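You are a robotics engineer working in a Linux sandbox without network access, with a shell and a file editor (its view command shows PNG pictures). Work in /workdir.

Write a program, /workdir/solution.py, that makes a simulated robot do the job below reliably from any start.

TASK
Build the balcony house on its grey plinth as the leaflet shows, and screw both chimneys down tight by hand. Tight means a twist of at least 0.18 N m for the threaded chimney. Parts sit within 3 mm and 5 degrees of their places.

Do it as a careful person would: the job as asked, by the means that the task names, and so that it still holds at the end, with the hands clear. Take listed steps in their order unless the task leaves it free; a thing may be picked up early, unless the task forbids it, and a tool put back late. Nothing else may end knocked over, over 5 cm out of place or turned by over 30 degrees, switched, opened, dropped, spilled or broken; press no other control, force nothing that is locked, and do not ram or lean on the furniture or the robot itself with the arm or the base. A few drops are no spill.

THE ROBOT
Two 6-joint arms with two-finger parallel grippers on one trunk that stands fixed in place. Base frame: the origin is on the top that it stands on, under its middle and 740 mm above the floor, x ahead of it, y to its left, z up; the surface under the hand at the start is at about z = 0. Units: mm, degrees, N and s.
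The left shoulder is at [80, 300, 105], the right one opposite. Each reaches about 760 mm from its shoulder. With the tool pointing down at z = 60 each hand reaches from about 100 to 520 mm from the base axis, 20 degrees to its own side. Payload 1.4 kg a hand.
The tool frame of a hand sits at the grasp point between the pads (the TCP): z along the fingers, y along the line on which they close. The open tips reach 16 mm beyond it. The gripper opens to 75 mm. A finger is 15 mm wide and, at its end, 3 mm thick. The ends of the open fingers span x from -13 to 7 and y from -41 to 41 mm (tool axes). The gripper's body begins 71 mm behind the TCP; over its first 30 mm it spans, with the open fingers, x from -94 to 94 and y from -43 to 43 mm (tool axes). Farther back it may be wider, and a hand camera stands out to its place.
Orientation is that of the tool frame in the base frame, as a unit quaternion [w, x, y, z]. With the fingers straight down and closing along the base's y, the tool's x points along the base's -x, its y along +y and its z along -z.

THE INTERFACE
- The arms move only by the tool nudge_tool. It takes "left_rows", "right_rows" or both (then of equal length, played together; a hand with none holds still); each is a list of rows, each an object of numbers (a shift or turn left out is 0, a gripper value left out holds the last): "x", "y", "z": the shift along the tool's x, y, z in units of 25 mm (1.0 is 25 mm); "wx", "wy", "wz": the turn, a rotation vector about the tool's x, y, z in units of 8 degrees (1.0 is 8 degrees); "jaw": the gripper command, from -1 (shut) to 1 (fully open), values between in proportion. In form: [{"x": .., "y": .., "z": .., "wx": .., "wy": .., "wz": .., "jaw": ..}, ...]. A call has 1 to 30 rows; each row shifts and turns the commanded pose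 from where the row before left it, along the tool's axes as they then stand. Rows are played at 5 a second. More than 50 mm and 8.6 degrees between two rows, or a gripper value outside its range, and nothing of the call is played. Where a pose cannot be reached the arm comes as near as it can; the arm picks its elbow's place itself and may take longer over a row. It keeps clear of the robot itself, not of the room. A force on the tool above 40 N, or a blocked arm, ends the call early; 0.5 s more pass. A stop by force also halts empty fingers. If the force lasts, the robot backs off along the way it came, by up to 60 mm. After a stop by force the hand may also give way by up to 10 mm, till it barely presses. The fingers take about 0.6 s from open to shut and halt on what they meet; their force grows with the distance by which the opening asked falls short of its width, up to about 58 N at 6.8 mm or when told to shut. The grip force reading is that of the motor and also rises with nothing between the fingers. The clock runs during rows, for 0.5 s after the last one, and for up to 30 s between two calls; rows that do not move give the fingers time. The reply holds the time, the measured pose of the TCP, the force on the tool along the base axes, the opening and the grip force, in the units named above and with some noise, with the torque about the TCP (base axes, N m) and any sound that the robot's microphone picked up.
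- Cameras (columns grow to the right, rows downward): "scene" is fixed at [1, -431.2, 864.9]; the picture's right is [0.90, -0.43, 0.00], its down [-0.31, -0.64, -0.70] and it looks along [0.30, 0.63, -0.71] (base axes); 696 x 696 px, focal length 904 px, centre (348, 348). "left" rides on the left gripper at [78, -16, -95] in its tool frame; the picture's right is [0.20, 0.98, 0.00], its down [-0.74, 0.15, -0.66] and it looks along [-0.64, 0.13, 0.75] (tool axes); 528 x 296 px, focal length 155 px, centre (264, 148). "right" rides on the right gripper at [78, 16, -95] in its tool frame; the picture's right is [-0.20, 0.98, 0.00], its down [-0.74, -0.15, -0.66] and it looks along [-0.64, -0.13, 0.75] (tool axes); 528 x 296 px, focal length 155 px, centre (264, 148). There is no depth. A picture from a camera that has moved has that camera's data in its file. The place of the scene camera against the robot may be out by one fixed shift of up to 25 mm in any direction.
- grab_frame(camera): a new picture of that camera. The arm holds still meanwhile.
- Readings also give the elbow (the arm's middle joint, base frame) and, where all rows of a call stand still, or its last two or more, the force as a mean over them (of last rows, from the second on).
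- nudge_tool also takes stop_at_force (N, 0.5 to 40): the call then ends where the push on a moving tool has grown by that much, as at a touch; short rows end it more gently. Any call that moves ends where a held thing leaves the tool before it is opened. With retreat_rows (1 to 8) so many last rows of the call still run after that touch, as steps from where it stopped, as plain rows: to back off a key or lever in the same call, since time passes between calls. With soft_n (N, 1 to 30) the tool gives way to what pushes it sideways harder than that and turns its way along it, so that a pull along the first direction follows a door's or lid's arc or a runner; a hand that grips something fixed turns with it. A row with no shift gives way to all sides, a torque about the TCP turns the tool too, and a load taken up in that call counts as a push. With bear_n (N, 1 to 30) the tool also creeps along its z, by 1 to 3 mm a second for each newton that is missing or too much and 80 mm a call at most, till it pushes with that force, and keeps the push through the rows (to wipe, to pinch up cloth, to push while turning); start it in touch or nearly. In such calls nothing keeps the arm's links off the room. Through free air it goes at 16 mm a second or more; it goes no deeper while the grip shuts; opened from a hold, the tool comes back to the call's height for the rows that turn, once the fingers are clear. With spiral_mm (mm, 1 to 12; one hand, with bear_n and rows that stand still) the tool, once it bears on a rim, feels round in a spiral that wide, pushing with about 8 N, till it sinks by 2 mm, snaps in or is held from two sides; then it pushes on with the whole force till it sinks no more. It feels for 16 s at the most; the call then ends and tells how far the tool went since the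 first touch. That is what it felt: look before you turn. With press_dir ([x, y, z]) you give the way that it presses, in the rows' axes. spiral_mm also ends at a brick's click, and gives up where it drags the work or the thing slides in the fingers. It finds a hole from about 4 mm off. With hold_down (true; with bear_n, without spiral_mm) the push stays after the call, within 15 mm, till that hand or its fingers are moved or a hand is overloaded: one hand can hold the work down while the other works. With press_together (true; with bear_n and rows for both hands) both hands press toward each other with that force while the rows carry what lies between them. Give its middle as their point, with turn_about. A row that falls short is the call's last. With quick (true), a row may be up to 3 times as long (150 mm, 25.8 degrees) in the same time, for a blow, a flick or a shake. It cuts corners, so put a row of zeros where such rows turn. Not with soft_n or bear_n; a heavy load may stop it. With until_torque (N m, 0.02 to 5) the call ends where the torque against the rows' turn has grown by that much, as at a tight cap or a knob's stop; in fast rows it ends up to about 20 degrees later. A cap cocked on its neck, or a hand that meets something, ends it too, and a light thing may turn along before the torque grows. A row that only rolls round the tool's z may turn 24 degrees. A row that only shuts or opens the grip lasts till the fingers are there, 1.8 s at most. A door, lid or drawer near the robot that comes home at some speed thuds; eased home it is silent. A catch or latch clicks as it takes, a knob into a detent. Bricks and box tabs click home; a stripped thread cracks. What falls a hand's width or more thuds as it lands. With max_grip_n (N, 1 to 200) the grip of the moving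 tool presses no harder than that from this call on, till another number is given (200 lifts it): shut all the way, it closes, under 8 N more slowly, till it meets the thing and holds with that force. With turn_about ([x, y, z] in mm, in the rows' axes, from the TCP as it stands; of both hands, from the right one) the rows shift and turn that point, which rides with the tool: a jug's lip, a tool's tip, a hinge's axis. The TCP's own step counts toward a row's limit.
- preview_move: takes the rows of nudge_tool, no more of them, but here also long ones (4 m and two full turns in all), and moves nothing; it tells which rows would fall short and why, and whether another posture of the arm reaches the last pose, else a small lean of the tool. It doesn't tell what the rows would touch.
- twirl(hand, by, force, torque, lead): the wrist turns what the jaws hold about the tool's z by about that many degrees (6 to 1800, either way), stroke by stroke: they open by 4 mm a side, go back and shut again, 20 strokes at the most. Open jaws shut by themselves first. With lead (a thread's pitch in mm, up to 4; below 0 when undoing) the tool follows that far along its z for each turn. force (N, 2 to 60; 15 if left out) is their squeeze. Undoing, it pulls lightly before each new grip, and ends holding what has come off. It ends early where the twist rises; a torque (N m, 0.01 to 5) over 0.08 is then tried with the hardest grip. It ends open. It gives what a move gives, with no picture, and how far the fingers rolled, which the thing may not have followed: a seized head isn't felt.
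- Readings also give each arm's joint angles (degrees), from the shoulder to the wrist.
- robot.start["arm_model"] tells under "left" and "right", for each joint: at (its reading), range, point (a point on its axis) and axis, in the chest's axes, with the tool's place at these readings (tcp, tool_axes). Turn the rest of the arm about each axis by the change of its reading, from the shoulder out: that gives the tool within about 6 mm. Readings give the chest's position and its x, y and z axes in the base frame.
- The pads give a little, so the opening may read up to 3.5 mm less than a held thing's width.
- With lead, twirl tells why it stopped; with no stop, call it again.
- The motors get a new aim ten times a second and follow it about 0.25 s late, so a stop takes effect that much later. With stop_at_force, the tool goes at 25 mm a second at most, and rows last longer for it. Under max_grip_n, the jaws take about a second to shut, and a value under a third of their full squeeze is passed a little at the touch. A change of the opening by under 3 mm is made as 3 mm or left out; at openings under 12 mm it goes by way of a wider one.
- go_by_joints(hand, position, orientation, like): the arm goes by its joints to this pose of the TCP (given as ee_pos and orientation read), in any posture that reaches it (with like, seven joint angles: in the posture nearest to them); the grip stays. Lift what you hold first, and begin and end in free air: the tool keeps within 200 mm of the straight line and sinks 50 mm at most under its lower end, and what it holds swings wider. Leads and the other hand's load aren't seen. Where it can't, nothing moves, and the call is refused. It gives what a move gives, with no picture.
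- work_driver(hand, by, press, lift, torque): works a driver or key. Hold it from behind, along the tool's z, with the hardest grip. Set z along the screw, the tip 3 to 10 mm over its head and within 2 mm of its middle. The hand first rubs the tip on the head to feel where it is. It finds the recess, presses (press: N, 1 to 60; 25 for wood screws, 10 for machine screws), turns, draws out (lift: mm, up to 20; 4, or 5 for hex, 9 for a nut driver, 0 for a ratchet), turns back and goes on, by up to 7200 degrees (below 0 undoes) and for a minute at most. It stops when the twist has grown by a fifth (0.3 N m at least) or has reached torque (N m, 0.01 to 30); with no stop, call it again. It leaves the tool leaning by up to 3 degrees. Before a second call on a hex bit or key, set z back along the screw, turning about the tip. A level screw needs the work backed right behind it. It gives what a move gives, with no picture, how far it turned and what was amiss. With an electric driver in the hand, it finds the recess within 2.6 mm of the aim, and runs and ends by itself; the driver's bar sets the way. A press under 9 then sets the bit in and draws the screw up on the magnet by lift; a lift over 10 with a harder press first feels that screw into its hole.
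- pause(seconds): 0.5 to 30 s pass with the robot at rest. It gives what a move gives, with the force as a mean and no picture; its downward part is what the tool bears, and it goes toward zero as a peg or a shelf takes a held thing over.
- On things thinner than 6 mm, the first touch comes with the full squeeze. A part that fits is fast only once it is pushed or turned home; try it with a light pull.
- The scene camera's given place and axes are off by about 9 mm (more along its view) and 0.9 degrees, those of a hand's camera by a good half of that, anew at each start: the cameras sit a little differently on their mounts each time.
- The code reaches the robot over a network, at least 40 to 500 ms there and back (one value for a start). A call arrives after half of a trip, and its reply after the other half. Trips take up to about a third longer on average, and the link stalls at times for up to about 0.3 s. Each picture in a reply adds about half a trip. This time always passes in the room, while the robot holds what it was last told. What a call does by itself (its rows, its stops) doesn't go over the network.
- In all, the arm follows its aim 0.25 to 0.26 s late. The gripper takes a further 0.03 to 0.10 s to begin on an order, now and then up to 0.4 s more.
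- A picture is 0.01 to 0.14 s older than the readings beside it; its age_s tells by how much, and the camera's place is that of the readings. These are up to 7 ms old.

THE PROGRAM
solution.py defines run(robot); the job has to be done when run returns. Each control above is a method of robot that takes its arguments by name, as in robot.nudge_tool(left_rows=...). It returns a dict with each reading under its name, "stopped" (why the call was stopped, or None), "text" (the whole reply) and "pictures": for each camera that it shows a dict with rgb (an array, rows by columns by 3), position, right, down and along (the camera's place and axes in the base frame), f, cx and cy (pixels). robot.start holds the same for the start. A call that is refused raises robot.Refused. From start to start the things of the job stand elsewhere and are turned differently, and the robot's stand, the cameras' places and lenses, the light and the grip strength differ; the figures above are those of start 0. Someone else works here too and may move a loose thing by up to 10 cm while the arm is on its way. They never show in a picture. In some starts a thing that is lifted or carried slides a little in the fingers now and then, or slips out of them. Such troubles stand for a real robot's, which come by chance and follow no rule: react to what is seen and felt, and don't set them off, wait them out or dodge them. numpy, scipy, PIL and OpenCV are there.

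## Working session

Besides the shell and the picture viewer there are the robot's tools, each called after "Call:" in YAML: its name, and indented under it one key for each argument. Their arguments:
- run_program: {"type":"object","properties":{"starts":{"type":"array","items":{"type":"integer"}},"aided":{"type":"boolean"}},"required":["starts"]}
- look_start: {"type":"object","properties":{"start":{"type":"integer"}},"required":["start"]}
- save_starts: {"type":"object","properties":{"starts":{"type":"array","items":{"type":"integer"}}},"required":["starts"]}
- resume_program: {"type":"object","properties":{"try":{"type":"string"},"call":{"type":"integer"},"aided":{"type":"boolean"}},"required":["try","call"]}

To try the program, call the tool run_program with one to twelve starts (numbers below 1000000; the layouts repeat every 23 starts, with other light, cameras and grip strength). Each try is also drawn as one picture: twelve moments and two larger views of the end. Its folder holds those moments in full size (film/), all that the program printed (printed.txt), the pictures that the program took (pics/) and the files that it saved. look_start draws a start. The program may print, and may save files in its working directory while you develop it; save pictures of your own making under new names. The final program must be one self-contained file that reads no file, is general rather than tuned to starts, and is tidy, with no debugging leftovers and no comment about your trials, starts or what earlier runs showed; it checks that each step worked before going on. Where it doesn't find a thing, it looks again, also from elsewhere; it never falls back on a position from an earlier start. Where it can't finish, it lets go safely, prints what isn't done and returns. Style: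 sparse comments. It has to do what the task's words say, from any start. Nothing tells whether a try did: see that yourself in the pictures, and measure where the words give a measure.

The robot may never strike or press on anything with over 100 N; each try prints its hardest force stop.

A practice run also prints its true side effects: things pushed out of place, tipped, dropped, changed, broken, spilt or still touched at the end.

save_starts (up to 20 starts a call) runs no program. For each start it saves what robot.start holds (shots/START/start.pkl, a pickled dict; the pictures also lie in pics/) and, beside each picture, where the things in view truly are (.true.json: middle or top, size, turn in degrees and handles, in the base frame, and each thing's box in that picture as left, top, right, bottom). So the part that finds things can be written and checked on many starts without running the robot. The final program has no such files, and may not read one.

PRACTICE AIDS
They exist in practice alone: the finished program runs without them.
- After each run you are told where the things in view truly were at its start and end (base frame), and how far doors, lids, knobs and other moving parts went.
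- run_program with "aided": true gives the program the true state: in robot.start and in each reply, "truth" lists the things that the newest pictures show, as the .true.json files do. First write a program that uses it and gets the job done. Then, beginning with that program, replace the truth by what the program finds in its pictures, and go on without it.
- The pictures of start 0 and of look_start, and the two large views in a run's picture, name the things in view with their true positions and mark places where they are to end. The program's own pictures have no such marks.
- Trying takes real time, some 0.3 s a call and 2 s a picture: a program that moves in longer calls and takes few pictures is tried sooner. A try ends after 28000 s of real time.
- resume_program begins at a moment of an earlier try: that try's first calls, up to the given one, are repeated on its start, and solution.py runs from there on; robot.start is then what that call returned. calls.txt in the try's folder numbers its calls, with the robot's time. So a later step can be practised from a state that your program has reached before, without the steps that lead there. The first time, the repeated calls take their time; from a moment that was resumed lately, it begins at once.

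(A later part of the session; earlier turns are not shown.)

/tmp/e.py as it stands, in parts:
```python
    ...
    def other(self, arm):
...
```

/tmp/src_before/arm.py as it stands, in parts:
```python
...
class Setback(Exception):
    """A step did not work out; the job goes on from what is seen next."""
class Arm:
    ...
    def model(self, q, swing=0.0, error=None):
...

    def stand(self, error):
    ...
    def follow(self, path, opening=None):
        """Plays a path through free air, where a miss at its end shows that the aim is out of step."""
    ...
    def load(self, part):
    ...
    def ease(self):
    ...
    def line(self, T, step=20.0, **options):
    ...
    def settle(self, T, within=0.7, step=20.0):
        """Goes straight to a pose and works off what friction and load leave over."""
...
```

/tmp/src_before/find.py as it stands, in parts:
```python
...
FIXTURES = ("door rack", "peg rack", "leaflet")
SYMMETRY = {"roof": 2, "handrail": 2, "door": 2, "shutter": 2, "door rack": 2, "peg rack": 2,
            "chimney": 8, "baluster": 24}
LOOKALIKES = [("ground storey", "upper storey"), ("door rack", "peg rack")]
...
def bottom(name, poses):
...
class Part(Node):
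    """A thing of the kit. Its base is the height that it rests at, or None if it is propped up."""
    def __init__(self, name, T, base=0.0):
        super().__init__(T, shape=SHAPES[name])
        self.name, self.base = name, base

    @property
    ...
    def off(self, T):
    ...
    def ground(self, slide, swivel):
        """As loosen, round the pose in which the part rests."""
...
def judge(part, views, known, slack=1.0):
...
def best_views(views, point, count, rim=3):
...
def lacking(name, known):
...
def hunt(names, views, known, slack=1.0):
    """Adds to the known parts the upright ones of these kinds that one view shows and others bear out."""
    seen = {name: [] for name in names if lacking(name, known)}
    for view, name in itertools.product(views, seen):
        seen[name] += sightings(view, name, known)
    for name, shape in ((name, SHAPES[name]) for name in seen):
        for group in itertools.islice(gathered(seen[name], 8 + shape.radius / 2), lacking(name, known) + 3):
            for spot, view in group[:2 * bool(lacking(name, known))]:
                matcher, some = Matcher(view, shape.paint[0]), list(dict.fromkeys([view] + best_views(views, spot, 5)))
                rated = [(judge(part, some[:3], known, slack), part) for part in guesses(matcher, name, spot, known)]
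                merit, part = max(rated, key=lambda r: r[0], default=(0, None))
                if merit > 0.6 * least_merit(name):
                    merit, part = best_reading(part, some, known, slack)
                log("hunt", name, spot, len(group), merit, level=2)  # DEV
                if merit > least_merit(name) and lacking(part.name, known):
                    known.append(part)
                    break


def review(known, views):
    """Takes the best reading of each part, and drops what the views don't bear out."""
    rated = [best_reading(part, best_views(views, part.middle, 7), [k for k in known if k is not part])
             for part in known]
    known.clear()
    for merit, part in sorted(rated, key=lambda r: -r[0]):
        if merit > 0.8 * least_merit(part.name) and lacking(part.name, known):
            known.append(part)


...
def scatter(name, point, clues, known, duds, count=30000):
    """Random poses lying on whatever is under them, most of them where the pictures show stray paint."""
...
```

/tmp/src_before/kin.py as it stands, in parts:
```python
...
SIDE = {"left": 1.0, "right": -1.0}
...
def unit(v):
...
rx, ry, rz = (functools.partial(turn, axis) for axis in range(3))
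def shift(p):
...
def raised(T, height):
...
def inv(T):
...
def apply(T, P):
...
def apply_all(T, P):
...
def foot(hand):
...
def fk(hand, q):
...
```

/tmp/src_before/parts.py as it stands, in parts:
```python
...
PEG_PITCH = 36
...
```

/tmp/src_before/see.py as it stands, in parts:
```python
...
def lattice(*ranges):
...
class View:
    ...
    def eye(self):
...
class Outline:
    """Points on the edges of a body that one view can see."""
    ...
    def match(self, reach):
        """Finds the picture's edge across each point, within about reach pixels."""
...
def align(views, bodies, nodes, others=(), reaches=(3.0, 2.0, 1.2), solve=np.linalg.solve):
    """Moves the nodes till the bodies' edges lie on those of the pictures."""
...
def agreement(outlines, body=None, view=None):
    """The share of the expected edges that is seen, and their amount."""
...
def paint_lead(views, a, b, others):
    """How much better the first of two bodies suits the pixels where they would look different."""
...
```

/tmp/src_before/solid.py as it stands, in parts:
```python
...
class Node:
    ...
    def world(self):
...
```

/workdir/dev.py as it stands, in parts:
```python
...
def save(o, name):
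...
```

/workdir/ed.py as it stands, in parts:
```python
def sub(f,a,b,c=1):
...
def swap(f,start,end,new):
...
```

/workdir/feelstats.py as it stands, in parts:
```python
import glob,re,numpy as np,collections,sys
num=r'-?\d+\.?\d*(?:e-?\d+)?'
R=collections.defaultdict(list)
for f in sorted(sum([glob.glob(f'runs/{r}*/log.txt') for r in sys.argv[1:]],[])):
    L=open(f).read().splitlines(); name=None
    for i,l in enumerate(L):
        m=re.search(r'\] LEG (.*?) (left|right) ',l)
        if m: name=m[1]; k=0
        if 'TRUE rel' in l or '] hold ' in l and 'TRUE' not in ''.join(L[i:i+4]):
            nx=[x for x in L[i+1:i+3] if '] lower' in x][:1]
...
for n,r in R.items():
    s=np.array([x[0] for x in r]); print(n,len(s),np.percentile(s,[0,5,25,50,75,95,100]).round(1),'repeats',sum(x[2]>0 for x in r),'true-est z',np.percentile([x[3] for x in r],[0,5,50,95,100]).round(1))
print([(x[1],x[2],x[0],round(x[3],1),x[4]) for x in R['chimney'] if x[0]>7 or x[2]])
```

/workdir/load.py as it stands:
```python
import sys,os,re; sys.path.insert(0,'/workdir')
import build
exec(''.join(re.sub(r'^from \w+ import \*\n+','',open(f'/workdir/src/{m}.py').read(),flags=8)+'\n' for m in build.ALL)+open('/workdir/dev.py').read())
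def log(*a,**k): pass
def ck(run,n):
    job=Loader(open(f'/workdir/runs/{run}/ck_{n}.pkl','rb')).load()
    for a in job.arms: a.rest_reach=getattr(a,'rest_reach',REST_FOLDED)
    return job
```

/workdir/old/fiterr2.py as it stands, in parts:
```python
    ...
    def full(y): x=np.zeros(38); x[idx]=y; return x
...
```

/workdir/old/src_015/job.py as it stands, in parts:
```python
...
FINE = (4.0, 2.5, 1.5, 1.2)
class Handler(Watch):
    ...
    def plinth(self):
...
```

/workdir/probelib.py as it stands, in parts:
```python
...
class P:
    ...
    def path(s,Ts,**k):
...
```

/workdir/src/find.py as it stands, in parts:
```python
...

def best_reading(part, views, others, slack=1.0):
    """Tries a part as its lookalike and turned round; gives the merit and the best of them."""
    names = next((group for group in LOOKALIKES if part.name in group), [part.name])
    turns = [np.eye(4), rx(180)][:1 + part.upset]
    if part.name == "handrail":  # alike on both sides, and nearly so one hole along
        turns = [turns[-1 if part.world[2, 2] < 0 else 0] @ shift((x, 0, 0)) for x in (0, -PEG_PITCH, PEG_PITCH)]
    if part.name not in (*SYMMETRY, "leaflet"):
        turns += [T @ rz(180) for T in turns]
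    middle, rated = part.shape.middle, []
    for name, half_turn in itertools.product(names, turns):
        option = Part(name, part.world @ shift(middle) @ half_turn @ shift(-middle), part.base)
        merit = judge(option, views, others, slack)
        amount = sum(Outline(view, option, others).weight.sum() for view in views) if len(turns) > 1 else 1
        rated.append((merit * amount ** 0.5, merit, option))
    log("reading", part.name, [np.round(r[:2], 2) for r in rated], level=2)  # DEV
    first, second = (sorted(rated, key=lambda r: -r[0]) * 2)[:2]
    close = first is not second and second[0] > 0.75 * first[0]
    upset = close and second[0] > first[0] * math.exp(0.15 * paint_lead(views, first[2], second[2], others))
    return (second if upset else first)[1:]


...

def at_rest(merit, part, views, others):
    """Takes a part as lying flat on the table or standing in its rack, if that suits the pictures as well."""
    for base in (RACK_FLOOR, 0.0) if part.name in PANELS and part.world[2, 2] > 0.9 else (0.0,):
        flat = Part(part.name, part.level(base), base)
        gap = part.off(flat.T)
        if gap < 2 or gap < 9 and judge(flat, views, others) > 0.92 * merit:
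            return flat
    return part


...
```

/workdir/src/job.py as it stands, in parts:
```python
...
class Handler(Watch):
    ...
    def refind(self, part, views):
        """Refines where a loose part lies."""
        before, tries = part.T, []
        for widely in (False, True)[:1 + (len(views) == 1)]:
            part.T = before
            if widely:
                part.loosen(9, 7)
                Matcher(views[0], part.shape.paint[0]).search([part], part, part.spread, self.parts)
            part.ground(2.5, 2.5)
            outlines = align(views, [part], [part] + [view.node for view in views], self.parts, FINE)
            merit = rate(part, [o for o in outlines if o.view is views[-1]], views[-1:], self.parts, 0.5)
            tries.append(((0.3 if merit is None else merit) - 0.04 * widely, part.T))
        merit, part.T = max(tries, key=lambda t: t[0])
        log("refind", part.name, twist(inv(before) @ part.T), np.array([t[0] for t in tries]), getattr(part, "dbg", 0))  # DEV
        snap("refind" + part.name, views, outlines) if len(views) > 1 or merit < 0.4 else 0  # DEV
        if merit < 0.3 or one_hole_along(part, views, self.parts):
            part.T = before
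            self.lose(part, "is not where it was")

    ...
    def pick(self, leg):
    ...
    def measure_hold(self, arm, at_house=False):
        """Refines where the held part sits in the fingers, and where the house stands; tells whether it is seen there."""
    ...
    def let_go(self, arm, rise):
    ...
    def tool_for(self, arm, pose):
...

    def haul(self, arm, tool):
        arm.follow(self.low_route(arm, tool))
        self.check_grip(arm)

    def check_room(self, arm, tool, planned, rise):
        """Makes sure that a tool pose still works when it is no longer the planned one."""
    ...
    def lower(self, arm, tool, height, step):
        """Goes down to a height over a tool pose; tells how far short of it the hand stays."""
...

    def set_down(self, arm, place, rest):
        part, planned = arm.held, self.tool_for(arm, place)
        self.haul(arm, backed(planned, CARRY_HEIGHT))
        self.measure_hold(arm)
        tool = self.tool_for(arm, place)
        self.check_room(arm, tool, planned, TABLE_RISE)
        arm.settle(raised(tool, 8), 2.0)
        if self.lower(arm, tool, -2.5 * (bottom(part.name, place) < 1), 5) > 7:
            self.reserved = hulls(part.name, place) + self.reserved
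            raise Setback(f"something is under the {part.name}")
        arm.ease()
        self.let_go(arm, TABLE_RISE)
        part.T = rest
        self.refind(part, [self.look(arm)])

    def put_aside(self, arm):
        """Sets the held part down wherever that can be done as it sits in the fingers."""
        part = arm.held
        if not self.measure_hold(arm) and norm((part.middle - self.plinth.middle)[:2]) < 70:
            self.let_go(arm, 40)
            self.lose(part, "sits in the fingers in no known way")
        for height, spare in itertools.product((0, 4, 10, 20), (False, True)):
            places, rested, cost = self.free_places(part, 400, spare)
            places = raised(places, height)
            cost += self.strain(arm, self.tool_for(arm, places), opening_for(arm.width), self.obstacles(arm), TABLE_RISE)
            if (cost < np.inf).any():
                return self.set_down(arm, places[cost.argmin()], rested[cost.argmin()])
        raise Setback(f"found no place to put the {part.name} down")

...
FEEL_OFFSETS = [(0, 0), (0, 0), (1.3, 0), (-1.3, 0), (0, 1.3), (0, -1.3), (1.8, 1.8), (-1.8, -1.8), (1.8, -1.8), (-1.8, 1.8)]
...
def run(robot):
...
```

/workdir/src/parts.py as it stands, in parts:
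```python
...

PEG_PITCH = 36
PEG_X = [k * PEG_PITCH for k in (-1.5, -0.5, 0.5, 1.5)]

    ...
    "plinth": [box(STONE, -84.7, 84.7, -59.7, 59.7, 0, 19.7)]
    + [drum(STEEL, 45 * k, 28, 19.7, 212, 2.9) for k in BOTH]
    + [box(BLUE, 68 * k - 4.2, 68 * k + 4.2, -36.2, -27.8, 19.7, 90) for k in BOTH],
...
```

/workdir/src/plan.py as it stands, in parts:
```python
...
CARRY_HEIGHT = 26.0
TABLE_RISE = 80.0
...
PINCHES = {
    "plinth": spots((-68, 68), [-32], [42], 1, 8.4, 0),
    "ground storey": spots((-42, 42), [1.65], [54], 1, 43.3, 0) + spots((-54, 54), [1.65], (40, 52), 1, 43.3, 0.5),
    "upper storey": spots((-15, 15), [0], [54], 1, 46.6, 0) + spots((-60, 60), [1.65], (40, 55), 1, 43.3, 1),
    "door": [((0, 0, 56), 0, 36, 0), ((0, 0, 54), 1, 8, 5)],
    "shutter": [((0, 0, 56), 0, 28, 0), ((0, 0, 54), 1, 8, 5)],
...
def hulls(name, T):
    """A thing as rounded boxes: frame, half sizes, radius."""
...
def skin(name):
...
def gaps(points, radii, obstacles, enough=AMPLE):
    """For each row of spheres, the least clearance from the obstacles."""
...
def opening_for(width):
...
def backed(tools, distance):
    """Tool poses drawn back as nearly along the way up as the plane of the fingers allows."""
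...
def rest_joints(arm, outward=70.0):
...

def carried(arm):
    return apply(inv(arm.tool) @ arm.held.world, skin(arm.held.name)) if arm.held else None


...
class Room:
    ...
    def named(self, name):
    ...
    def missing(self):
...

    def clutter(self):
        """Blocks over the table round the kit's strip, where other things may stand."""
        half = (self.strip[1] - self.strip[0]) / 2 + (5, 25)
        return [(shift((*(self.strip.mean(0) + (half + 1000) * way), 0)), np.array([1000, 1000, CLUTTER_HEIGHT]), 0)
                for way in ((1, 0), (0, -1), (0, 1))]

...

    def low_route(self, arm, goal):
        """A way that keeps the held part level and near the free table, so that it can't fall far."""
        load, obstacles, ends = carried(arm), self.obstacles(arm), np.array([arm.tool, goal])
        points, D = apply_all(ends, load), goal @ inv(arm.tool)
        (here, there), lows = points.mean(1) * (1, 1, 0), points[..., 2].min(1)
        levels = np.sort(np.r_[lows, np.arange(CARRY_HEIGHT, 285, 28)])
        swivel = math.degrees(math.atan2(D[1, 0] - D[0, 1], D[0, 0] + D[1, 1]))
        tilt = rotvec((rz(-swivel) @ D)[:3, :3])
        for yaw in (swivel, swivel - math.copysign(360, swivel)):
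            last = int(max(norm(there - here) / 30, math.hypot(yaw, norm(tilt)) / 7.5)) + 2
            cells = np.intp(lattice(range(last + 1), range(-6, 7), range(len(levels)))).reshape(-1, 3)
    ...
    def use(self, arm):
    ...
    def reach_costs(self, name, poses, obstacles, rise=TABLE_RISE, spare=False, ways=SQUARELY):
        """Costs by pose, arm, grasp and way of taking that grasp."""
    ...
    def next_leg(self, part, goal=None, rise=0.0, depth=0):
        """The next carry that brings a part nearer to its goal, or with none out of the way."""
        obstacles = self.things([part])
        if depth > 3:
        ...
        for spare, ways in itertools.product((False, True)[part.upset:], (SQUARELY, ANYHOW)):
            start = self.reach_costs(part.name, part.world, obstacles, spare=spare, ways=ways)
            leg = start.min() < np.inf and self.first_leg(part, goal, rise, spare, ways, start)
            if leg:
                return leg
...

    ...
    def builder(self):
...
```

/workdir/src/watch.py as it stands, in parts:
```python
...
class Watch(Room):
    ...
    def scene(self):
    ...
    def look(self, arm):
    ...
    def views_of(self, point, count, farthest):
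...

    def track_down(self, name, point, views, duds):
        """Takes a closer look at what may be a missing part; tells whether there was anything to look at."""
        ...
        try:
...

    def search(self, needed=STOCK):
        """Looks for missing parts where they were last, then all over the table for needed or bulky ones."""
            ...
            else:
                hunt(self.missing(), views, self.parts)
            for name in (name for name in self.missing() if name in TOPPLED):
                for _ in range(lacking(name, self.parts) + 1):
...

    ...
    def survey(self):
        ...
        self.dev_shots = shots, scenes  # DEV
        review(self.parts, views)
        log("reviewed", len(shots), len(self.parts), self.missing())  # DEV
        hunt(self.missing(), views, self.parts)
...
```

```bash
cd /workdir && grep -A42 "LEG chimney" runs/023_start73/log.txt | grep -v "hold try\|house\|refind" | cut -c1-210 | head -34; cat > feel2.py <<'E'
import glob,re,numpy as np,collections,sys,pickle
exec(open('load.py').read())
num=r'-?\d+\.?\d*(?:e-?\d+)?'
F=lambda s:np.array([float(x) for x in re.findall(num,s)])
R=[]
for f in sorted(sum([glob.glob(f'runs/{r}*/log.txt') for r in sys.argv[2:]],[])):
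    L=open(f).read().splitlines(); name=None
    for i,l in enumerate(L):
        m=re.search(r'\] LEG (.*?) (left|right) ',l)
        if m: name,hand=m[1],m[2]; k=0
        if 'TRUE rel' in l and name==sys.argv[1] and i+1<len(L) and '] lower' in L[i+1] and 'lower' not in L[i-1]:
            v=F(L[i+1].split('] lower')[1]); t=F(l.split('TRUE rel')[1]); e=F(l.split('est')[1]); p=F(l.split('plinth')[1])
            Rm=rz(p[3])[:2,:2]; out=unit((p[:3]-foot(hand))[:2]); B=np.array([out,[-out[1],out[0]]])
            R.append((*(B@Rm@t[:2]),*(B@Rm@e[:2]),*(B@v[1:3]),v[3],k,SIDE[hand],*(B@Rm@np.array(FEEL_OFFSETS[k%10]))))
R=np.array(R); np.save('v/feel.npy',R)
import matplotlib; matplotlib.use('Agg'); import matplotlib.pyplot as P
fig,a=P.subplots(1,3,figsize=(16,5.4))
for ax,xy,t in zip(a,(R[:,:2],R[:,:2]-R[:,2:4],R[:,:2]-R[:,2:4]+R[:,4:6]+R[:,9:11]),('true before','true-est','true at end')):
    s=ax.scatter(*xy.T,c=R[:,6],cmap='jet'); ax.set_title(t); ax.grid(); ax.set_xlim(-4,4); ax.set_ylim(-4,4)
P.colorbar(s); P.tight_layout(); P.savefig('v/feel.png',dpi=80)
E
python -c "import matplotlib" && python feel2.py chimney 019 02 03
```

```text
[533 899s cpu48] LEG chimney right final pinch [ 0.  0. 20.] lean 42.0 [ 0.  13.7  0.   0. ]
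     still moving [1.15 0.33]
[541 911s cpu48] at grasp [ 1.84 -0.21  0.74  0.67  0.26  0.08] [-0.62 -0.66 -1.78]
[542 913s cpu48] shut 23.2 24.2 [-0.87 -0.03 -1.57]
[544 914s cpu48] hold chimney [-1.73  0.06 -1.43 -0.27  0.73  0.09] [2.32] [array([ 0.73, 46.69])]
[547 918s cpu49] hold chimney [-1.67  0.05 -1.64 -0.43  0.53  0.2 ] [2.54] [array([ 0.81, 47.61]), array([0.39, 9.04])]
[550 922s cpu49] hold chimney [-1.59  0.06 -1.9  -0.49  0.29  0.24] [2.33] [array([ 0.74, 46.31]), array([0.24, 5.9 ])]
[556 930s cpu49]    TRUE rel [-0.47  1.37 11.5 ] -158.0 tilt 1 est [-0.06 -0.08 12.06]  plinth [389.0, -191.0, 106.0] -122.0
[557 932s cpu49] lower -2.5 [ 0.11  0.41 10.09] [ 0.35 -1.41 -0.1 ] [-0.6  0.9  3.5]
[561 935s cpu50] hold chimney [-1.63  0.02 -1.86 -0.4   0.39  0.29] [2.49] [array([ 0.78, 47.82]), array([0.47, 8.24])]
[562 938s cpu50]    TRUE rel [0.38 1.9  9.5 ] -157.0 tilt 0 est [ 0.24  0.23 10.28]  plinth [389.0, -191.0, 106.0] -122.0
[563 939s cpu50] lower -2.5 [-0.17 -1.03 10.37] [ 0.46 -1.31 -0.1 ] [-1.5  0.4  4.9]
[567 942s cpu50] hold chimney [-1.53  0.01 -1.96 -0.32  0.31  0.36] [2.37] [array([ 0.75, 46.33]), array([0.31, 6.61])]
[573 951s cpu50]    TRUE rel [1.22 2.43 9.5 ] -157.0 tilt 0 est [ 1.76  0.65 10.39]  plinth [389.0, -191.0, 106.0] -122.0
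[574 952s cpu50] lower -2.5 [ 1.05 -0.11 10.72] [ 0.64 -1.55 -0.25] [0.1 0.1 4.1]
[578 955s cpu51] hold chimney [-1.43  0.02 -2.12 -0.23  0.36  0.44] [2.51] [array([ 0.79, 47.83]), array([0.35, 8.24])]
[580 959s cpu51]    TRUE rel [-2.7   1.15 12.5 ] -157.0 tilt 0 est [-1.56 -0.28 13.16]  plinth [389.0, -191.0, 106.0] -122.0
[581 961s cpu51] lower -2.5 [ 0.92  0.87 10.61] [ 0.53 -1.59 -0.04] [-0.8 -0.3  3.2]
[585 963s cpu51] hold chimney [-1.46  0.04 -2.18 -0.25  0.53  0.47] [2.5] [array([ 0.77, 47.98]), array([0.65, 7.49])]
[588 969s cpu51]    TRUE rel [-0.15  2.74 11.5 ] -157.0 tilt 0 est [ 0.32  1.53 11.51]  plinth [389.0, -191.0, 106.0] -122.0
[589 970s cpu51] lower -2.5 [ 1.12  0.14 10.27] [ 0.52 -1.28  0.18] [-0.6  0.3  2.3]
[594 974s cpu51] hold chimney [-1.59  0.02 -2.1  -0.22  0.77  0.4 ] [2.42] [array([ 0.77, 46.49]), array([0.4 , 7.38])]
[596 978s cpu51]    TRUE rel [-0.79 -0.01 10.5 ] -157.0 tilt 0 est [-0.39 -1.27 10.73]  plinth [389.0, -191.0, 106.0] -122.0
[597 980s cpu51] lower -2.5 [0.46 0.52 9.51] [ 0.36 -1.44 -0.12] [-0.5 -0.3  2.1]
--
[739 1233s cpu55] LEG chimney right final pinch [ 0.  0. 20.] lean 42.0 [ 0.   13.69  0.    0.  ]
     still moving [0.78 0.2 ]
[756 1257s cpu55] at grasp [ 0.58 -0.14  0.17 -0.06  0.16 -1.04] [-0.29  0.19 -0.52]
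[757 1258s cpu55] shut 23.0 24.2 [-0.39  0.09 -0.53]
[759 1260s cpu55] hold chimney [-0.72  0.07 -0.64 -0.09 -0.07  0.21] [2.37] [array([ 0.74, 49.58])]
[762 1264s cpu55] hold chimney [-0.51  0.17 -0.69 -0.26 -0.78  0.33] [2.02 0.   1.31 0.  ] [array([ 0.62, 52.09]), array([0.44, 9.98])]
[765 1268s cpu56] hold chimney [-0.81  0.15 -0.41 -0.37 -0.9   0.28] [2.2] [array([ 0.7 , 48.39]), array([0.52, 8.52])]
[766 1270s cpu56]    TRUE rel [-1.39  0.32 11.5 ] 68.0 tilt 0 est [ 0.2   0.22 11.72]  plinth [389.0, -190.0, 106.0] -123.0
[767 1272s cpu56] lower -2.5 [-0.9  -0.62  9.5 ] [ 0.03 -1.67  0.33] [-0.1 -0.4  4.5]Traceback (most recent call last):
  File "<string>", line 1, in <module>
    import matplotlib
ModuleNotFoundError: No module named 'matplotlib'
```

```bash
cd /workdir && python - <<'E'
s=open('feel2.py').read()
s=s[:s.index('import matplotlib')]+'''
T=[]
lim=8.3 if sys.argv[1]=='chimney' else 5
for xy,t in zip((R[:,:2],R[:,:2]-R[:,2:4],R[:,:2]-R[:,2:4]+R[:,4:6]+R[:,9:11],R[:,4:6]),('true before','true-est','true at end','hand miss at end')):
    im=np.full((400,400,3),255,np.uint8)
    for k in range(-4,5):
        c=(0,0,0) if k==0 else (220,220,220); cv2.line(im,(200+50*k,0),(200+50*k,400),c); cv2.line(im,(0,200+50*k),(400,200+50*k),c)
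    for p,r in zip(xy,R): cv2.circle(im,(int(200+50*p[0]),int(200-50*p[1])),4 if r[7]==0 else 3,(0,160,0) if r[6]<lim else (0,0,255),-1 if r[7]==0 else 1)
    cv2.putText(im,t,(5,18),0,0.6,(255,0,0),1); T.append(im)
    f=R[:,7]==0; print(t,'first mean',xy[f].mean(0),'sd',xy[f].std(0),'| ok mean',xy[R[:,6]<lim].mean(0),xy[R[:,6]<lim].std(0), 'L',xy[f&(R[:,8]>0)].mean(0),'R',xy[f&(R[:,8]<0)].mean(0))
cv2.imwrite('v/feel.png',np.hstack(T))
'''
open('feel2.py','w').write(s)
E
python feel2.py chimney 019 02 03
```

```text
true before first mean [0.73 0.11] sd [1.23 1.16] | ok mean [0.02 0.07] [0.9  0.79] L [0.69 0.41] R [ 0.77 -0.18]
true-est first mean [0.86 0.16] sd [0.86 0.87] | ok mean [0.48 0.04] [0.87 0.8 ] L [0.78 0.46] R [ 0.94 -0.14]
true at end first mean [0.83 0.13] sd [1.16 1.02] | ok mean [0.33 0.14] [0.88 0.81] L [0.71 0.38] R [ 0.95 -0.12]
hand miss at end first mean [-0.04 -0.03] sd [0.73 0.72] | ok mean [-0.15  0.1 ] [0.56 0.65] L [-0.08 -0.08] R [0.01 0.02]
```

View /workdir/v/feel.png

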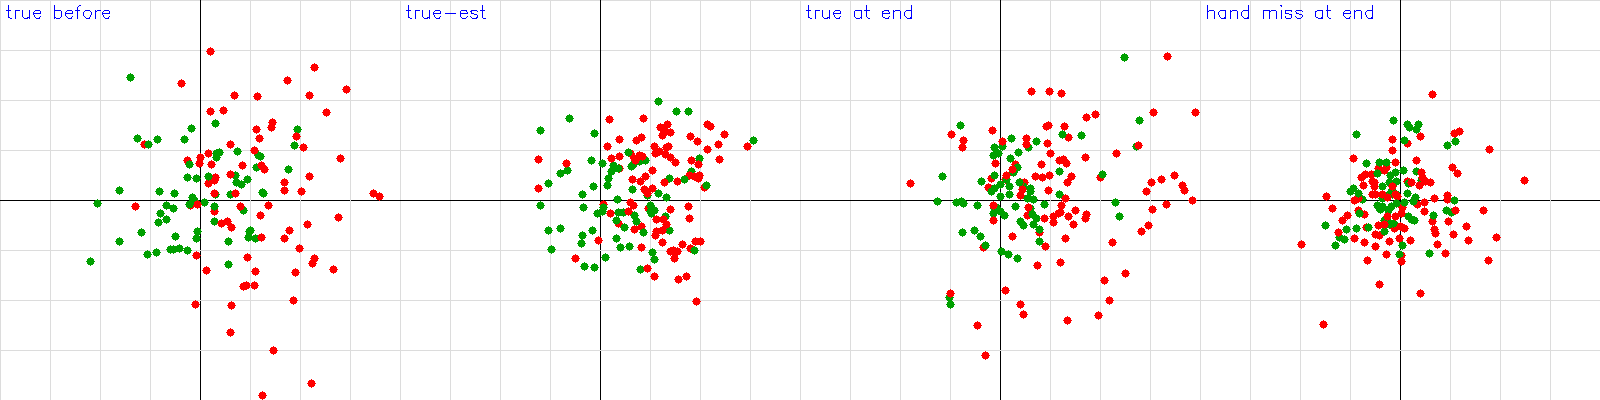

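```bash
cd /workdir && for n in baluster roof shutter door handrail floor "upper storey" "ground storey"; do echo "== $n"; python feel2.py "$n" 019 02 03 | sed -n 2,3p; done; python - <<'E'
import numpy as np,subprocess
subprocess.run('python feel2.py chimney 019 02 03 >/dev/null',shell=True)
R=np.load('/workdir/v/feel.npy')
print(np.histogram(R[:,6],np.arange(6,11.6,0.25)))
E
```

```text
== baluster
true-est first mean [-0.71  0.18] sd [1.6  0.87] | ok mean [-0.48  0.1 ] [0.84 0.82] L [-0.49 -0.03] R [-0.93  0.39]
true at end first mean [-0.67  0.21] sd [1.65 0.95] | ok mean [-0.41  0.18] [0.77 0.92] L [-0.42 -0.01] R [-0.92  0.43]
== roof
true-est first mean [ 0.24 -0.14] sd [0.71 1.19] | ok mean [ 0.24 -0.17] [0.68 1.12] L [0.25 0.59] R [ 0.22 -1.12]
true at end first mean [-0.27 -0.17] sd [0.71 0.99] | ok mean [-0.23 -0.12] [0.76 0.78] L [-0.21  0.27] R [-0.35 -0.75]
== shutter
true-est first mean [-0.31 -0.03] sd [0.67 0.92] | ok mean [-0.33 -0.03] [0.67 0.93] L [-0.38 -0.37] R [-0.23  0.42]
true at end first mean [-0.18 -0.01] sd [0.82 0.82] | ok mean [-0.2  -0.02] [0.81 0.73] L [-0.18 -0.2 ] R [-0.18  0.25]
== door
true-est first mean [-0.4  -0.23] sd [0.58 0.95] | ok mean [-0.37 -0.09] [0.56 0.89] L [-0.32 -0.57] R [-0.49  0.19]
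true at end first mean [-0.09  0.05] sd [0.77 0.75] | ok mean [-0.04  0.13] [0.71 0.71] L [-0.02 -0.06] R [-0.18  0.17]
== handrail
true-est first mean [-0.91  0.44] sd [5.1 3.2] | ok mean [-0.98  0.48] [5.16 3.24] L [-0.25 -0.3 ] R [-1.65  1.27]
true at end first mean [-0.88  0.59] sd [5.16 3.33] | ok mean [-0.95  0.62] [5.21 3.37] L [-0.1 -0.1] R [-1.74  1.36]
== floor
true-est first mean [-0.19  0.06] sd [0.52 0.57] | ok mean [-0.19  0.06] [0.52 0.57] L [-0.18  0.02] R [-0.2   0.11]
true at end first mean [-0.56  0.1 ] sd [0.54 0.93] | ok mean [-0.56  0.1 ] [0.54 0.93] L [-0.47  0.03] R [-0.65  0.17]
== upper storey
true-est first mean [0.05 0.26] sd [0.63 0.68] | ok mean [0.05 0.26] [0.63 0.68] L [0.18 0.2 ] R [-0.11  0.33]
true at end first mean [-0.47  0.07] sd [0.63 0.82] | ok mean [-0.47  0.07] [0.63 0.82] L [-0.31  0.05] R [-0.65  0.1 ]
== ground storey
true-est first mean [-0.07  0.08] sd [0.56 0.78] | ok mean [-0.07  0.06] [0.58 0.77] L [-0.19  0.09] R [0.07 0.08]
true at end first mean [-0.44  0.08] sd [0.65 0.81] | ok mean [-0.46 -0.02] [0.65 0.7 ] L [-0.48  0.12] R [-0.41  0.03]
(array([ 2, 14, 19, 17,  8,  4,  0,  1,  3,  5,  8,  6, 13,  8,  9,  7, 10,
       16,  7,  3,  0,  1]), array([ 6.  ,  6.25,  6.5 ,  6.75,  7.  ,  7.25,  7.5 ,  7.75,  8.  ,
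        8.25,  8.5 ,  8.75,  9.  ,  9.25,  9.5 ,  9.75, 10.  , 10.25,
       10.5 , 10.75, 11.  , 11.25, 11.5 ]))
```

```bash
cd /workdir && cat ed.py
cat > e1.py <<'E'
from ed import *
swap('find','def best_reading','def at_rest','''def readings(part):
    """A part as it is read and as it could be mistaken: its lookalike, turned round, or one hole along."""
    names = next((group for group in LOOKALIKES if part.name in group), [part.name])
    turns, middle = [np.eye(4), rx(180)][:1 + part.upset], part.shape.middle
    if part.name == "handrail":
        turns = [turns[-1 if part.world[2, 2] < 0 else 0] @ shift((x, 0, 0)) for x in (0, -PEG_PITCH, PEG_PITCH)]
    if part.name not in (*SYMMETRY, "leaflet"):
        turns += [T @ rz(180) for T in turns]
    return [Part(name, part.world @ shift(middle) @ T @ shift(-middle), part.base) for name in names for T in turns]


def best_reading(part, views, others, slack=1.0):
    """The reading of a part that suits the pictures best, after its merit."""
    options, rated = readings(part), []
    for option in options:
        merit = judge(option, views, others, slack)
        amount = sum(Outline(view, option, others).weight.sum() for view in views) if len(options) > 1 and option.name not in FIXTURES else 1
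        rated.append((merit * amount ** 0.5, merit, option))
    log("reading", part.name, [np.round(r[:2], 2) for r in rated], level=2)  # DEV
    first, second = (sorted(rated, key=lambda r: -r[0]) * 2)[:2]
    close = first is not second and second[0] > 0.75 * first[0]
    upset = close and second[0] > first[0] * math.exp(0.15 * paint_lead(views, first[2], second[2], others))
    return (second if upset else first)[1:]


def misread(part, views, known):
    """Whether the colours in the pictures speak for another reading of a part."""
    others = [k for k in known if k is not part]
    leads = [paint_lead(views, option, part, others) for option in readings(part)
             if option.name != part.name or part.off(option.T) > 1]
    log("leads", part.name, np.array(leads), level=2) if leads else 0  # DEV
    return max(leads, default=0) > 0.4


''')
E
python - <<'E'
import re
s=open('/workdir/ed.py').read(); print(len(s))
E
```

```text
def sub(f,a,b,c=1):
    f=f if '/' in f or f.endswith('.py') else f'/workdir/src/{f}.py'
    s=open(f).read(); assert s.count(a)>=1,(f,a); open(f,'w').write(s.replace(a,b,c))
def swap(f,start,end,new):
    f=f if '/' in f or f.endswith('.py') else f'/workdir/src/{f}.py'
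    s=open(f).read(); i=s.index(start); j=s.index(end,i+len(start)) if end else len(s); open(f,'w').write(s[:i]+new+s[j:])
394
```

```bash
cd /workdir && sed -i 's/amount = sum(Outline(view, option, others).weight.sum() for view in views) if len(options) > 1 and option.name not in FIXTURES else 1/amount = 1 if part.name in FIXTURES else sum(Outline(view, option, others).weight.sum() for view in views)/; s/"""The reading of a part that suits the pictures best, after its merit."""/"""The reading of a part that suits the pictures best: its merit and the part."""/' e1.py && python e1.py && sed -i 's/one_hole_along/misread/' src/job.py && cat > replay.py <<'E'
exec(open('/workdir/load.py').read())
import glob
class Tape:
    """Pictures of a run by call number."""
    def __init__(s,run):
        s.run=run; d=f'/workdir/runs/{run}'
        grabs=[int(l.split()[0]) for l in open(d+'/calls.txt') if 'grab_frame' in l]
        pics=sorted((f for f in glob.glob(d+'/pics/*.png') if not f.split('/')[-1].startswith('000_')),key=lambda f:int(f.split('/')[-1].split('_')[0]))
        s.ok=len(grabs)==len(pics); s.pics=dict(zip(grabs,pics)); s.log=open(d+'/log.txt').read().splitlines() if os.path.exists(d+'/log.txt') else []
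    def grab_frame(s,camera):
        j=json.load(open(s.f[:-3]+'json')); j['rgb']=cv2.imread(s.f)[...,::-1].copy()
        return {'pictures':{camera:j}}
    def last(s,n,cam):
        return [f for k,f in s.pics.items() if k<=n and cam in f.split('/')[-1]][-1]
    def view(s,job,n,arm=None,f=None):
        job.robot=s; s.f=f or s.last(n,arm.hand if arm else 'scene')
        return job.look(arm) if arm else job.scene()
def snap(*a): pass
E
cat > t_misread.py <<'E'
exec(open('/workdir/replay.py').read())
def leads(part,views,job):
    others=[k for k in job.parts if k is not part]
    return [paint_lead(views,o,part,others) for o in readings(part) if o.name!=part.name or part.off(o.T)>1]
out=collections.defaultdict(list)
for run in sorted(r.split('/')[-1] for p in sys.argv[1:] for r in glob.glob(f'runs/{p}*')):
    t=Tape(run)
    if not t.ok or not t.log: continue
    n0=0; part=None
    for l in t.log:
        m=re.match(r'\[(\d+) .*?\] (?:LEG (.*?) (left|right) |drag planned)',l)
        if m and os.path.exists(f'runs/{run}/ck_{m[1]}.pkl'):
            name=m[2] or 'plinth'; part=None
            if name in SYMMETRY: continue
            job=ck(run,int(m[1])); 
            if not job.named(name): continue
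            arm=job.arms[m[3]=='right'] if m[3] else job.builder(); part=job.named(name)[0]; views=[]
            arm.other.q=rest_joints(arm.other); arm.other.node.T=arm.other.model(arm.other.q)[-1]; arm.width=float(opening_for(PINCHES[name][0][2]))
        m=re.match(r'\[(\d+) .*?\] refind ',l)
        if m and part and len(views)<2:
            views.append(t.view(job,int(m[1]),arm))
            part.ground(2.5,2.5); o=align(views,[part],[part]+[v.node for v in views],job.parts,FINE)
            if agreement(o)[0]<0.3: part=None; continue
            a=max(leads(part,views,job)); T=part.T
            part.T=T@shift(part.shape.middle)@rz(180)@shift(-part.shape.middle); part.ground(4,4); align(views,[part],[part],job.parts,FINE)
            b=max(leads(part,views,job)); part.T=T
            out[part.name,len(views)].append((a,b))
            if a>0.1: print(run,m[1],part.name,len(views),round(a,2),round(b,2))
for k,v in sorted(out.items()):
    v=np.array(v); print(k,len(v),'true',np.percentile(v[:,0],[0,50,90,100]),'flipped',np.percentile(v[:,1],[0,10,25,50,100]))
E
du -sh runs; ls runs/023_start61/pics | wc -l; timeout 550 python t_misread.py 023 020 032 027 030
```

```text
12G	runs
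548
020_start44 112 ground storey 2 0.1 -0.52
020_start53 81 ground storey 2 0.27 -0.5
020_start57 69 plinth 1 0.22 -0.23
020_start57 71 plinth 2 0.29 -0.31
020_start57 107 ground storey 2 0.3 -0.11
020_start59 90 plinth 1 0.22 -0.25
020_start59 92 plinth 2 0.27 -0.32
020_start59 131 ground storey 1 0.12 -0.41
020_start59 133 ground storey 2 0.33 -0.54
023_start72 72 plinth 1 0.24 -0.28
023_start72 76 plinth 2 0.32 -0.31
023_start72 88 plinth 1 0.18 -0.22
023_start72 90 plinth 2 0.2 -0.22
023_start72 102 plinth 1 0.28 -0.28
023_start72 105 plinth 2 0.26 -0.27
023_start72 119 plinth 2 0.13 -0.18
023_start72 131 plinth 1 0.23 -0.24
023_start72 134 plinth 2 0.24 -0.25
023_start72 149 plinth 1 0.23 -0.26
023_start72 151 plinth 2 0.21 -0.21
023_start72 163 plinth 1 0.15 -0.17
023_start72 166 plinth 2 0.14 -0.14
023_start72 178 ground storey 1 0.17 -0.27
023_start72 180 ground storey 2 0.61 -0.29
023_start76 81 ground storey 2 0.28 -0.32
023_start77 68 plinth 2 0.13 -0.06
023_start79 201 upper storey 1 0.21 0.28
023_start79 203 upper storey 2 0.36 0.23
023_start81 136 ground storey 1 0.57 0.15
023_start81 138 ground storey 2 0.83 0.04
032_start105 132 ground storey 1 0.16 -0.19
032_start105 135 ground storey 2 0.65 -0.04
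('floor', 1) 34 true [-2.14 -1.87 -1.6  -1.41] flipped [-0.25  0.38  0.64  1.6   2.31]
('floor', 2) 34 true [-2.46 -2.21 -1.89 -1.71] flipped [0.28 0.64 1.43 1.98 2.54]
('ground storey', 1) 45 true [-2.34 -0.7  -0.06  0.57] flipped [-1.83 -0.57 -0.38 -0.18  1.36]
('ground storey', 2) 45 true [-2.4  -0.5   0.29  0.83] flipped [-1.99 -0.5  -0.24  0.14  1.35]
('plinth', 1) 29 true [-1.98 -0.02  0.23  0.28] flipped [-0.28 -0.25 -0.17  0.02  1.99]
('plinth', 2) 29 true [-1.91 -0.04  0.26  0.32] flipped [-0.32 -0.28 -0.18  0.06  1.92]
('upper storey', 1) 93 true [-2.03 -1.33 -0.88  0.21] flipped [-0.69  0.    0.3   0.6   2.22]
('upper storey', 2) 93 true [-2.15 -1.46 -0.95  0.36] flipped [-0.83 -0.11  0.29  0.97  2.42]
```

```bash
cd /workdir && cat > t_ratio.py <<'E'
import glob,re,numpy as np,collections
num=r'-?\d+\.?\d*(?:e-?\d+)?'
R=collections.defaultdict(list)
for f in sorted(glob.glob('runs/0[23]*/log.txt')+glob.glob('runs/019*/log.txt')):
    s=open(f).read()
    if 'reviewed' not in s: continue
    a=s[s.index('first sight'):s.index('reviewed')]
    for m in re.finditer(r'reading (\D+) \[(.*)',a):
        v=np.array([float(x) for x in re.findall(num,m[2])]).reshape(-1,2); o=np.sort(v[:,0])[::-1]
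        if len(v)>1: R[m[1]].append((round(o[1]/(o[0]+1e-9),2),round(o[0]),f[5:-8]))
    b=s[s.index('reviewed'):s.index('calibrated')] if 'calibrated' in s else ''
    x=re.search(r'reviewed \d+ \d+ (.*)',b); y=re.search(r'hunted (.*)',b)
    if x and x[1]!='[]': print(f[5:-8],x[1],y[1] if y[1]!='[]' else '',end=' ; ')
print()
for k,v in R.items(): print(k,len(v),np.percentile([x[0] for x in v],[0,50,90,100]),sorted(v)[-4:],'least',sorted(x[1] for x in v)[:4])
E
python t_ratio.py | sed "s/np.float64//g; s/'//g"
```

```text
019_start26 [door, door rack, upper storey, ground storey, baluster]  ; 019_start29 [roof, door rack, baluster]  ; 019_start31 [door rack, leaflet, upper storey] [upper storey] ; 019_start32 [door rack, upper storey, chimney]  ; 019_start33 [door rack]  ; 019_start35 [plinth, door rack, upper storey, ground storey, handrail, baluster] [ground storey, baluster] ; 019_start36 [door rack, upper storey, handrail] [upper storey] ; 019_start37 [door rack]  ; 019_start38 [roof, door, door rack, upper storey, chimney]  ; 019_start39 [door rack, upper storey] [upper storey] ; 019_start40 [door rack]  ; 019_start47 [roof, floor, door rack, upper storey, baluster]  ; 020_start41 [door, shutter, door rack, upper storey, ground storey, baluster, chimney] [door rack] ; 020_start42 [roof, door rack] [roof] ; 020_start43 [door rack]  ; 020_start44 [door rack]  ; 020_start45 [door rack, ground storey, chimney] [ground storey, chimney] ; 020_start46 [floor, door rack, ground storey, baluster, chimney]  ; 020_start48 [door rack]  ; 020_start50 [shutter, door rack, baluster] [baluster] ; 020_start51 [door rack]  ; 020_start53 [floor, door rack, chimney]  ; 020_start57 [door rack, chimney]  ; 020_start59 [roof, door, door rack]  ; 023_start61 [roof, door, door rack]  ; 023_start62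 [door, shutter, door rack, upper storey, ground storey, baluster] [upper storey] ; 023_start72 [door rack, upper storey, chimney]  ; 023_start73 [door, door rack, upper storey, ground storey, baluster] [baluster] ; 023_start74 [door rack, ground storey, baluster, chimney]  ; 023_start75 [door rack, ground storey, chimney]  ; 023_start76 [door rack, chimney]  ; 023_start77 [door, door rack, leaflet, chimney]  ; 023_start78 [door rack, ground storey]  ; 023_start79 [door rack, chimney]  ; 023_start80 [door rack, leaflet, upper storey, chimney]  ; 023_start81 [door rack, upper storey, baluster, chimney]  ; 027_start62 [shutter, door rack, upper storey, ground storey] [upper storey] ; 027_start77 [door, door rack, leaflet, ground storey] [ground storey] ; 027_start85 [shutter, door rack, ground storey, chimney]  ; 030_start100 [baluster]  ; 030_start31 [door rack, leaflet, chimney]  ; 030_start54 [door rack]  ; 030_start77 [door rack, leaflet]  ; 030_start8 [door rack, ground storey, chimney] [ground storey] ; 032_start105 [door, shutter, upper storey, ground storey, handrail]  ; 032_start114 [door rack, leaflet, upper storey, ground storey] [ground storey] ; 
plinth 46 [0.   0.38 0.42 0.46] [((0.43), 31, 019_start38), ((0.44), 26, 032_start114), ((0.45), 29, 019_start40), ((0.46), 29, 020_start57)] least [0, 24, 25, 25]
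floor 45 [0.34  0.46  0.526 0.98 ] [((0.55), 17, 023_start74), ((0.56), 17, 023_start75), ((0.59), 4, 019_start47), ((0.98), 8, 020_start46)] least [4, 8, 9, 14]
peg rack 46 [0.5   0.64  0.745 0.85 ] [((0.77), 1, 020_start53), ((0.78), 1, 019_start36), ((0.78), 1, 032_start105), ((0.85), 1, 020_start41)] least [1, 1, 1, 1]
upper storey 30 [0.4   0.505 0.803 0.88 ] [((0.8), 1, 019_start26), ((0.83), 16, 020_start44), ((0.86), 10, 023_start74), ((0.88), 16, 020_start42)] least [1, 10, 13, 16]
ground storey 35 [0.    0.65  0.872 0.99 ] [((0.88), 5, 020_start41), ((0.97), 11, 030_start77), ((0.98), 1, 023_start74), ((0.99), 11, 023_start77)] least [0, 1, 2, 3]
handrail 33 [0.62 0.68 0.73 0.74] [((0.73), 16, 027_start62), ((0.73), 18, 020_start44), ((0.73), 18, 023_start81), ((0.74), 15, 023_start75)] least [8, 9, 12, 12]
door rack 2 [0. 0. 0. 0.] [((0.0), 1, 030_start100), ((0.0), 1, 032_start105)] least [1, 1]
```

```bash
cd /workdir && cp old/src_031/find.py src/find.py && cp old/src_031/job.py src/job.py && cat > e2.py <<'E'
from ed import *
sub('find','''        self.name, self.base = name, base
''','''        self.name, self.base, self.plain = name, base, False
''')
sub('find','''    upset = close and second[0] > first[0] * math.exp(0.15 * paint_lead(views, first[2], second[2], others))
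''','''    upset = close and second[0] > first[0] * math.exp(0.15 * paint_lead(views, first[2], second[2], others))
    first[2].plain = len(views) > 2 and not close
''')
sub('find','''    """Adds to the known parts the upright ones of these kinds that one view shows and others bear out."""
    seen = {name: [] for name in names if lacking(name, known)}
''','''    """Adds to the known parts, and gives, the upright ones of these kinds that one view shows and others bear out."""
    seen, count = {name: [] for name in names if lacking(name, known)}, len(known)
''')
swap('find','''                    known.append(part)
                    break
''','''    for merit, part in sorted(rated''','''                    known.append(part)
                    break
    return known[count:]


def review(parts, views, known):
    """Takes the best reading of each of these parts, and drops what the views don't bear out."""
    rated = [best_reading(part, best_views(views, part.middle, 7), [k for k in known if k is not part])
             for part in parts]
    known[:] = [k for k in known if k not in parts]
''')
sub('watch','''    def track_down(self''','''    def make_sure(self, parts, views):
        """Looks at those parts that have a front and a back till it is plain what they are and how they stand."""
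        for part in (part for part in parts if part.name not in (*SYMMETRY, *FIXTURES)):
            for _ in range(3):
                if best_reading(part, best_views(views, part.middle, 7), [p for p in self.parts if p is not part])[1].plain:
                    break
                log("unsure", part.name, part.middle)  # DEV
                views += self.views_of(part.middle, 2, 300)
        review(parts, views, self.parts)

    def track_down(self''')
sub('watch','''                hunt(self.missing(), views, self.parts)
            for name''','''                self.make_sure(hunt(self.missing(), views, self.parts), views)
            for name''')
sub('watch','''        review(self.parts, views)
''','''        self.make_sure(self.parts, views)
''')
sub('watch','''        hunt(self.missing(), views, self.parts)
        log("hunted"''','''        self.make_sure(hunt(self.missing(), views, self.parts), views)
        log("hunted"''')

# threaded parts
sub('parts','PEG_PITCH = 36\n','ROD_TOP = 212\nPEG_PITCH = 36\n')
sub('parts','19.7, 212, 2.9','19.7, ROD_TOP, 2.9')
sub('plan','''    def clutter(self):''','''    def threaded(self, part):
        """How far a part has to be lifted to come off the rods, if it is on them."""
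        rods = apply(self.plinth.world, lattice((-45, 45), [28], np.linspace(20, ROD_TOP, 40)).reshape(-1, 3))
        on = gaps(rods[None], 0, hulls(part.name, part.world))[0] < 0
        return on * (ROD_TOP + 12 - bottom(part.name, part.world))

    def clutter(self):''')
sub('plan','''            start = self.reach_costs(part.name, part.world, obstacles, spare=spare, ways=ways)
''','''            start = self.reach_costs(part.name, part.world, obstacles, max(TABLE_RISE, self.threaded(part)), spare, ways)
''')
sub('plan','''def carried(arm):
    return apply(inv(arm.tool) @ arm.held.world, skin(arm.held.name)) if arm.held else None
''','''def carried(arm, droop=0.0):
    """Points on the held part in the tool's frame, also as it would be if it hung so much lower."""
    poses = arm.held and inv(arm.tool) @ raised(arm.held.world, np.unique((0, -droop)))
    return apply_all(poses, skin(arm.held.name)).reshape(-1, 3) if arm.held else None
''')
sub('plan','def low_route(self, arm, goal):','def low_route(self, arm, goal, droop):')
sub('plan','load, obstacles, ends = carried(arm), self','load, obstacles, ends = carried(arm, droop), self')
sub('job','''    def haul(self, arm, tool):
        arm.follow(self.low_route(arm, tool))
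''','''    def haul(self, arm, tool, droop=0.0):
        if self.threaded(arm.held):
            arm.line(raised(arm.tool, self.threaded(arm.held)), 7, touching=True)
        arm.follow(self.low_route(arm, tool, droop))
''')
swap('job','    def set_down(self','        arm.ease()\n        self.let_go(arm, TABLE_RISE)\n        part.T = rest','''    def set_down(self, arm, place, rest, droop=0.0):
        """Puts the held part on the table; one that may hang lower than it seems is let go where it touches."""
        part, planned = arm.held, self.tool_for(arm, place)
        self.haul(arm, backed(planned, CARRY_HEIGHT + droop), droop)
        self.measure_hold(arm)
        tool = self.tool_for(arm, place)
        self.check_room(arm, tool, planned, TABLE_RISE)
        arm.settle(raised(tool, 8 + 1.3 * droop), 2.0)
        heights = np.arange(-2.5 * (bottom(part.name, place) < 1), 1 + 1.3 * droop, 7)[::-1]
        if any(self.lower(arm, tool, height, 5) > 7 for height in heights) and not droop:
            self.reserved = hulls(part.name, place) + self.reserved
            raise Setback(f"something is under the {part.name}")
''')
sub('job','''return self.set_down(arm, places[cost.argmin()], rested[cost.argmin()])''','''return self.set_down(arm, places[cost.argmin()], rested[cost.argmin()], part.shape.radius / 2)''')
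E
python e2.py; sed -n 1,60p src/kin.py
```

```text
import collections
import contextlib
import functools
import itertools
import math

import cv2
import numpy as np
from scipy.sparse import coo_matrix
from scipy.sparse.csgraph import dijkstra
from scipy.spatial import cKDTree
from scipy.spatial.transform import Rotation

# ---------------------------------------------------------------- poses and arm kinematics

SIDE = {"left": 1.0, "right": -1.0}
BOTH = (-1, 1)
UP = np.array([0.0, 0.0, 1.0])
LOW = np.array([-148.0, -88.0, 2.0, -88.0, 2.0, -118.0])
HIGH = np.array([173.0, 118.0, 175.0, 88.0, 178.0, 118.0])
UPPER, FORE, FORE_BEND, WRIST = 264.0, 252.24, 13.76, 74.05
HAND = np.array([44.0, 0.0, 166.3])
RANDOM = np.random.default_rng(1)


def norm(v):
    return np.sqrt(np.square(v).sum(-1))


def unit(v):
    return np.asarray(v, float) / (norm(v)[..., None] + 1e-12)


def wrap(a, period=360.0):
    return (a + period / 2) % period - period / 2


def heading(v):
    return np.degrees(np.arctan2(v[..., 1], v[..., 0]))


def rot(v):
    return Rotation.from_rotvec(v.reshape(-1, 3), degrees=True).as_matrix().reshape(v.shape + (3,))


def rotvec(R):
    return Rotation.from_matrix(R).as_rotvec(degrees=True)


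def turn(axis, degrees):
    a = np.radians(degrees)
    i, j = (axis + 1) % 3, (axis + 2) % 3
    T = np.zeros(np.shape(a) + (4, 4))
    T[..., axis, axis] = T[..., 3, 3] = 1
    T[..., i, i] = T[..., j, j] = np.cos(a)
    T[..., j, i], T[..., i, j] = np.sin(a), -np.sin(a)
    return T


rx, ry, rz = (functools.partial(turn, axis) for axis in range(3))
```

```bash
cd /workdir && cat > t1.py <<'E'
exec(open('/workdir/replay.py').read())
def log(*a,**k): print(*a)
job=ck('032_start114',223); arm=job.arms[0]
print(arm.held.middle, job.threaded(arm.held), job.plinth.middle)
M=pickle.load(open('runs/032_start114/moves.pkl','rb'))
for m in M:
    if 217<=m[0]<=223: print(m[0],m[2],fk('left',m[3])[:3,3],fk('left',m[4])[:3,3],m[7])
q=[m for m in M if m[0]==219][0][4]; goal=arm.model([m for m in M if m[0]==221][0][3])[-1]
arm.q=q; arm.node.T=arm.model(q)[-1]; print('threaded',job.threaded(arm.held))
p=job.low_route(arm,goal,0); print(arm.model(p)[-1][:8,:3,3])
E
python t1.py
```

```text
[222.56 -16.17  58.7 ] 0.0 [412.91 127.66 105.85]
217 3 [406.18 201.04  80.38] [406.6 201.9  80.1] [-0.1  0.   0.6]
218 1 [406.18 201.04  80.38] [406.2 201.9  79.6] [0.1 1.2 1.6]
219 3 [406.27 201.89 107.67] [401.  205.1  93. ] [ 0.3  0.7 -4.5]
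221 22 [156.94  18.67  92.68] [170.4  22.3 103.5] [2.5 1.3 0.5]
223 2 [157.75  16.51  73.01] [169.6  18.8  85.9] [2.4 5.5 7.2]
threaded 196.06264722401176
[[396.96 201.36 118.44]
 [396.96 201.36 146.44]
 [396.97 201.36 174.45]
 [396.97 201.36 202.45]
 [396.97 201.36 230.46]
 [396.97 201.36 258.46]
 [396.97 201.36 286.47]
 [374.92 185.38 314.1 ]]
```

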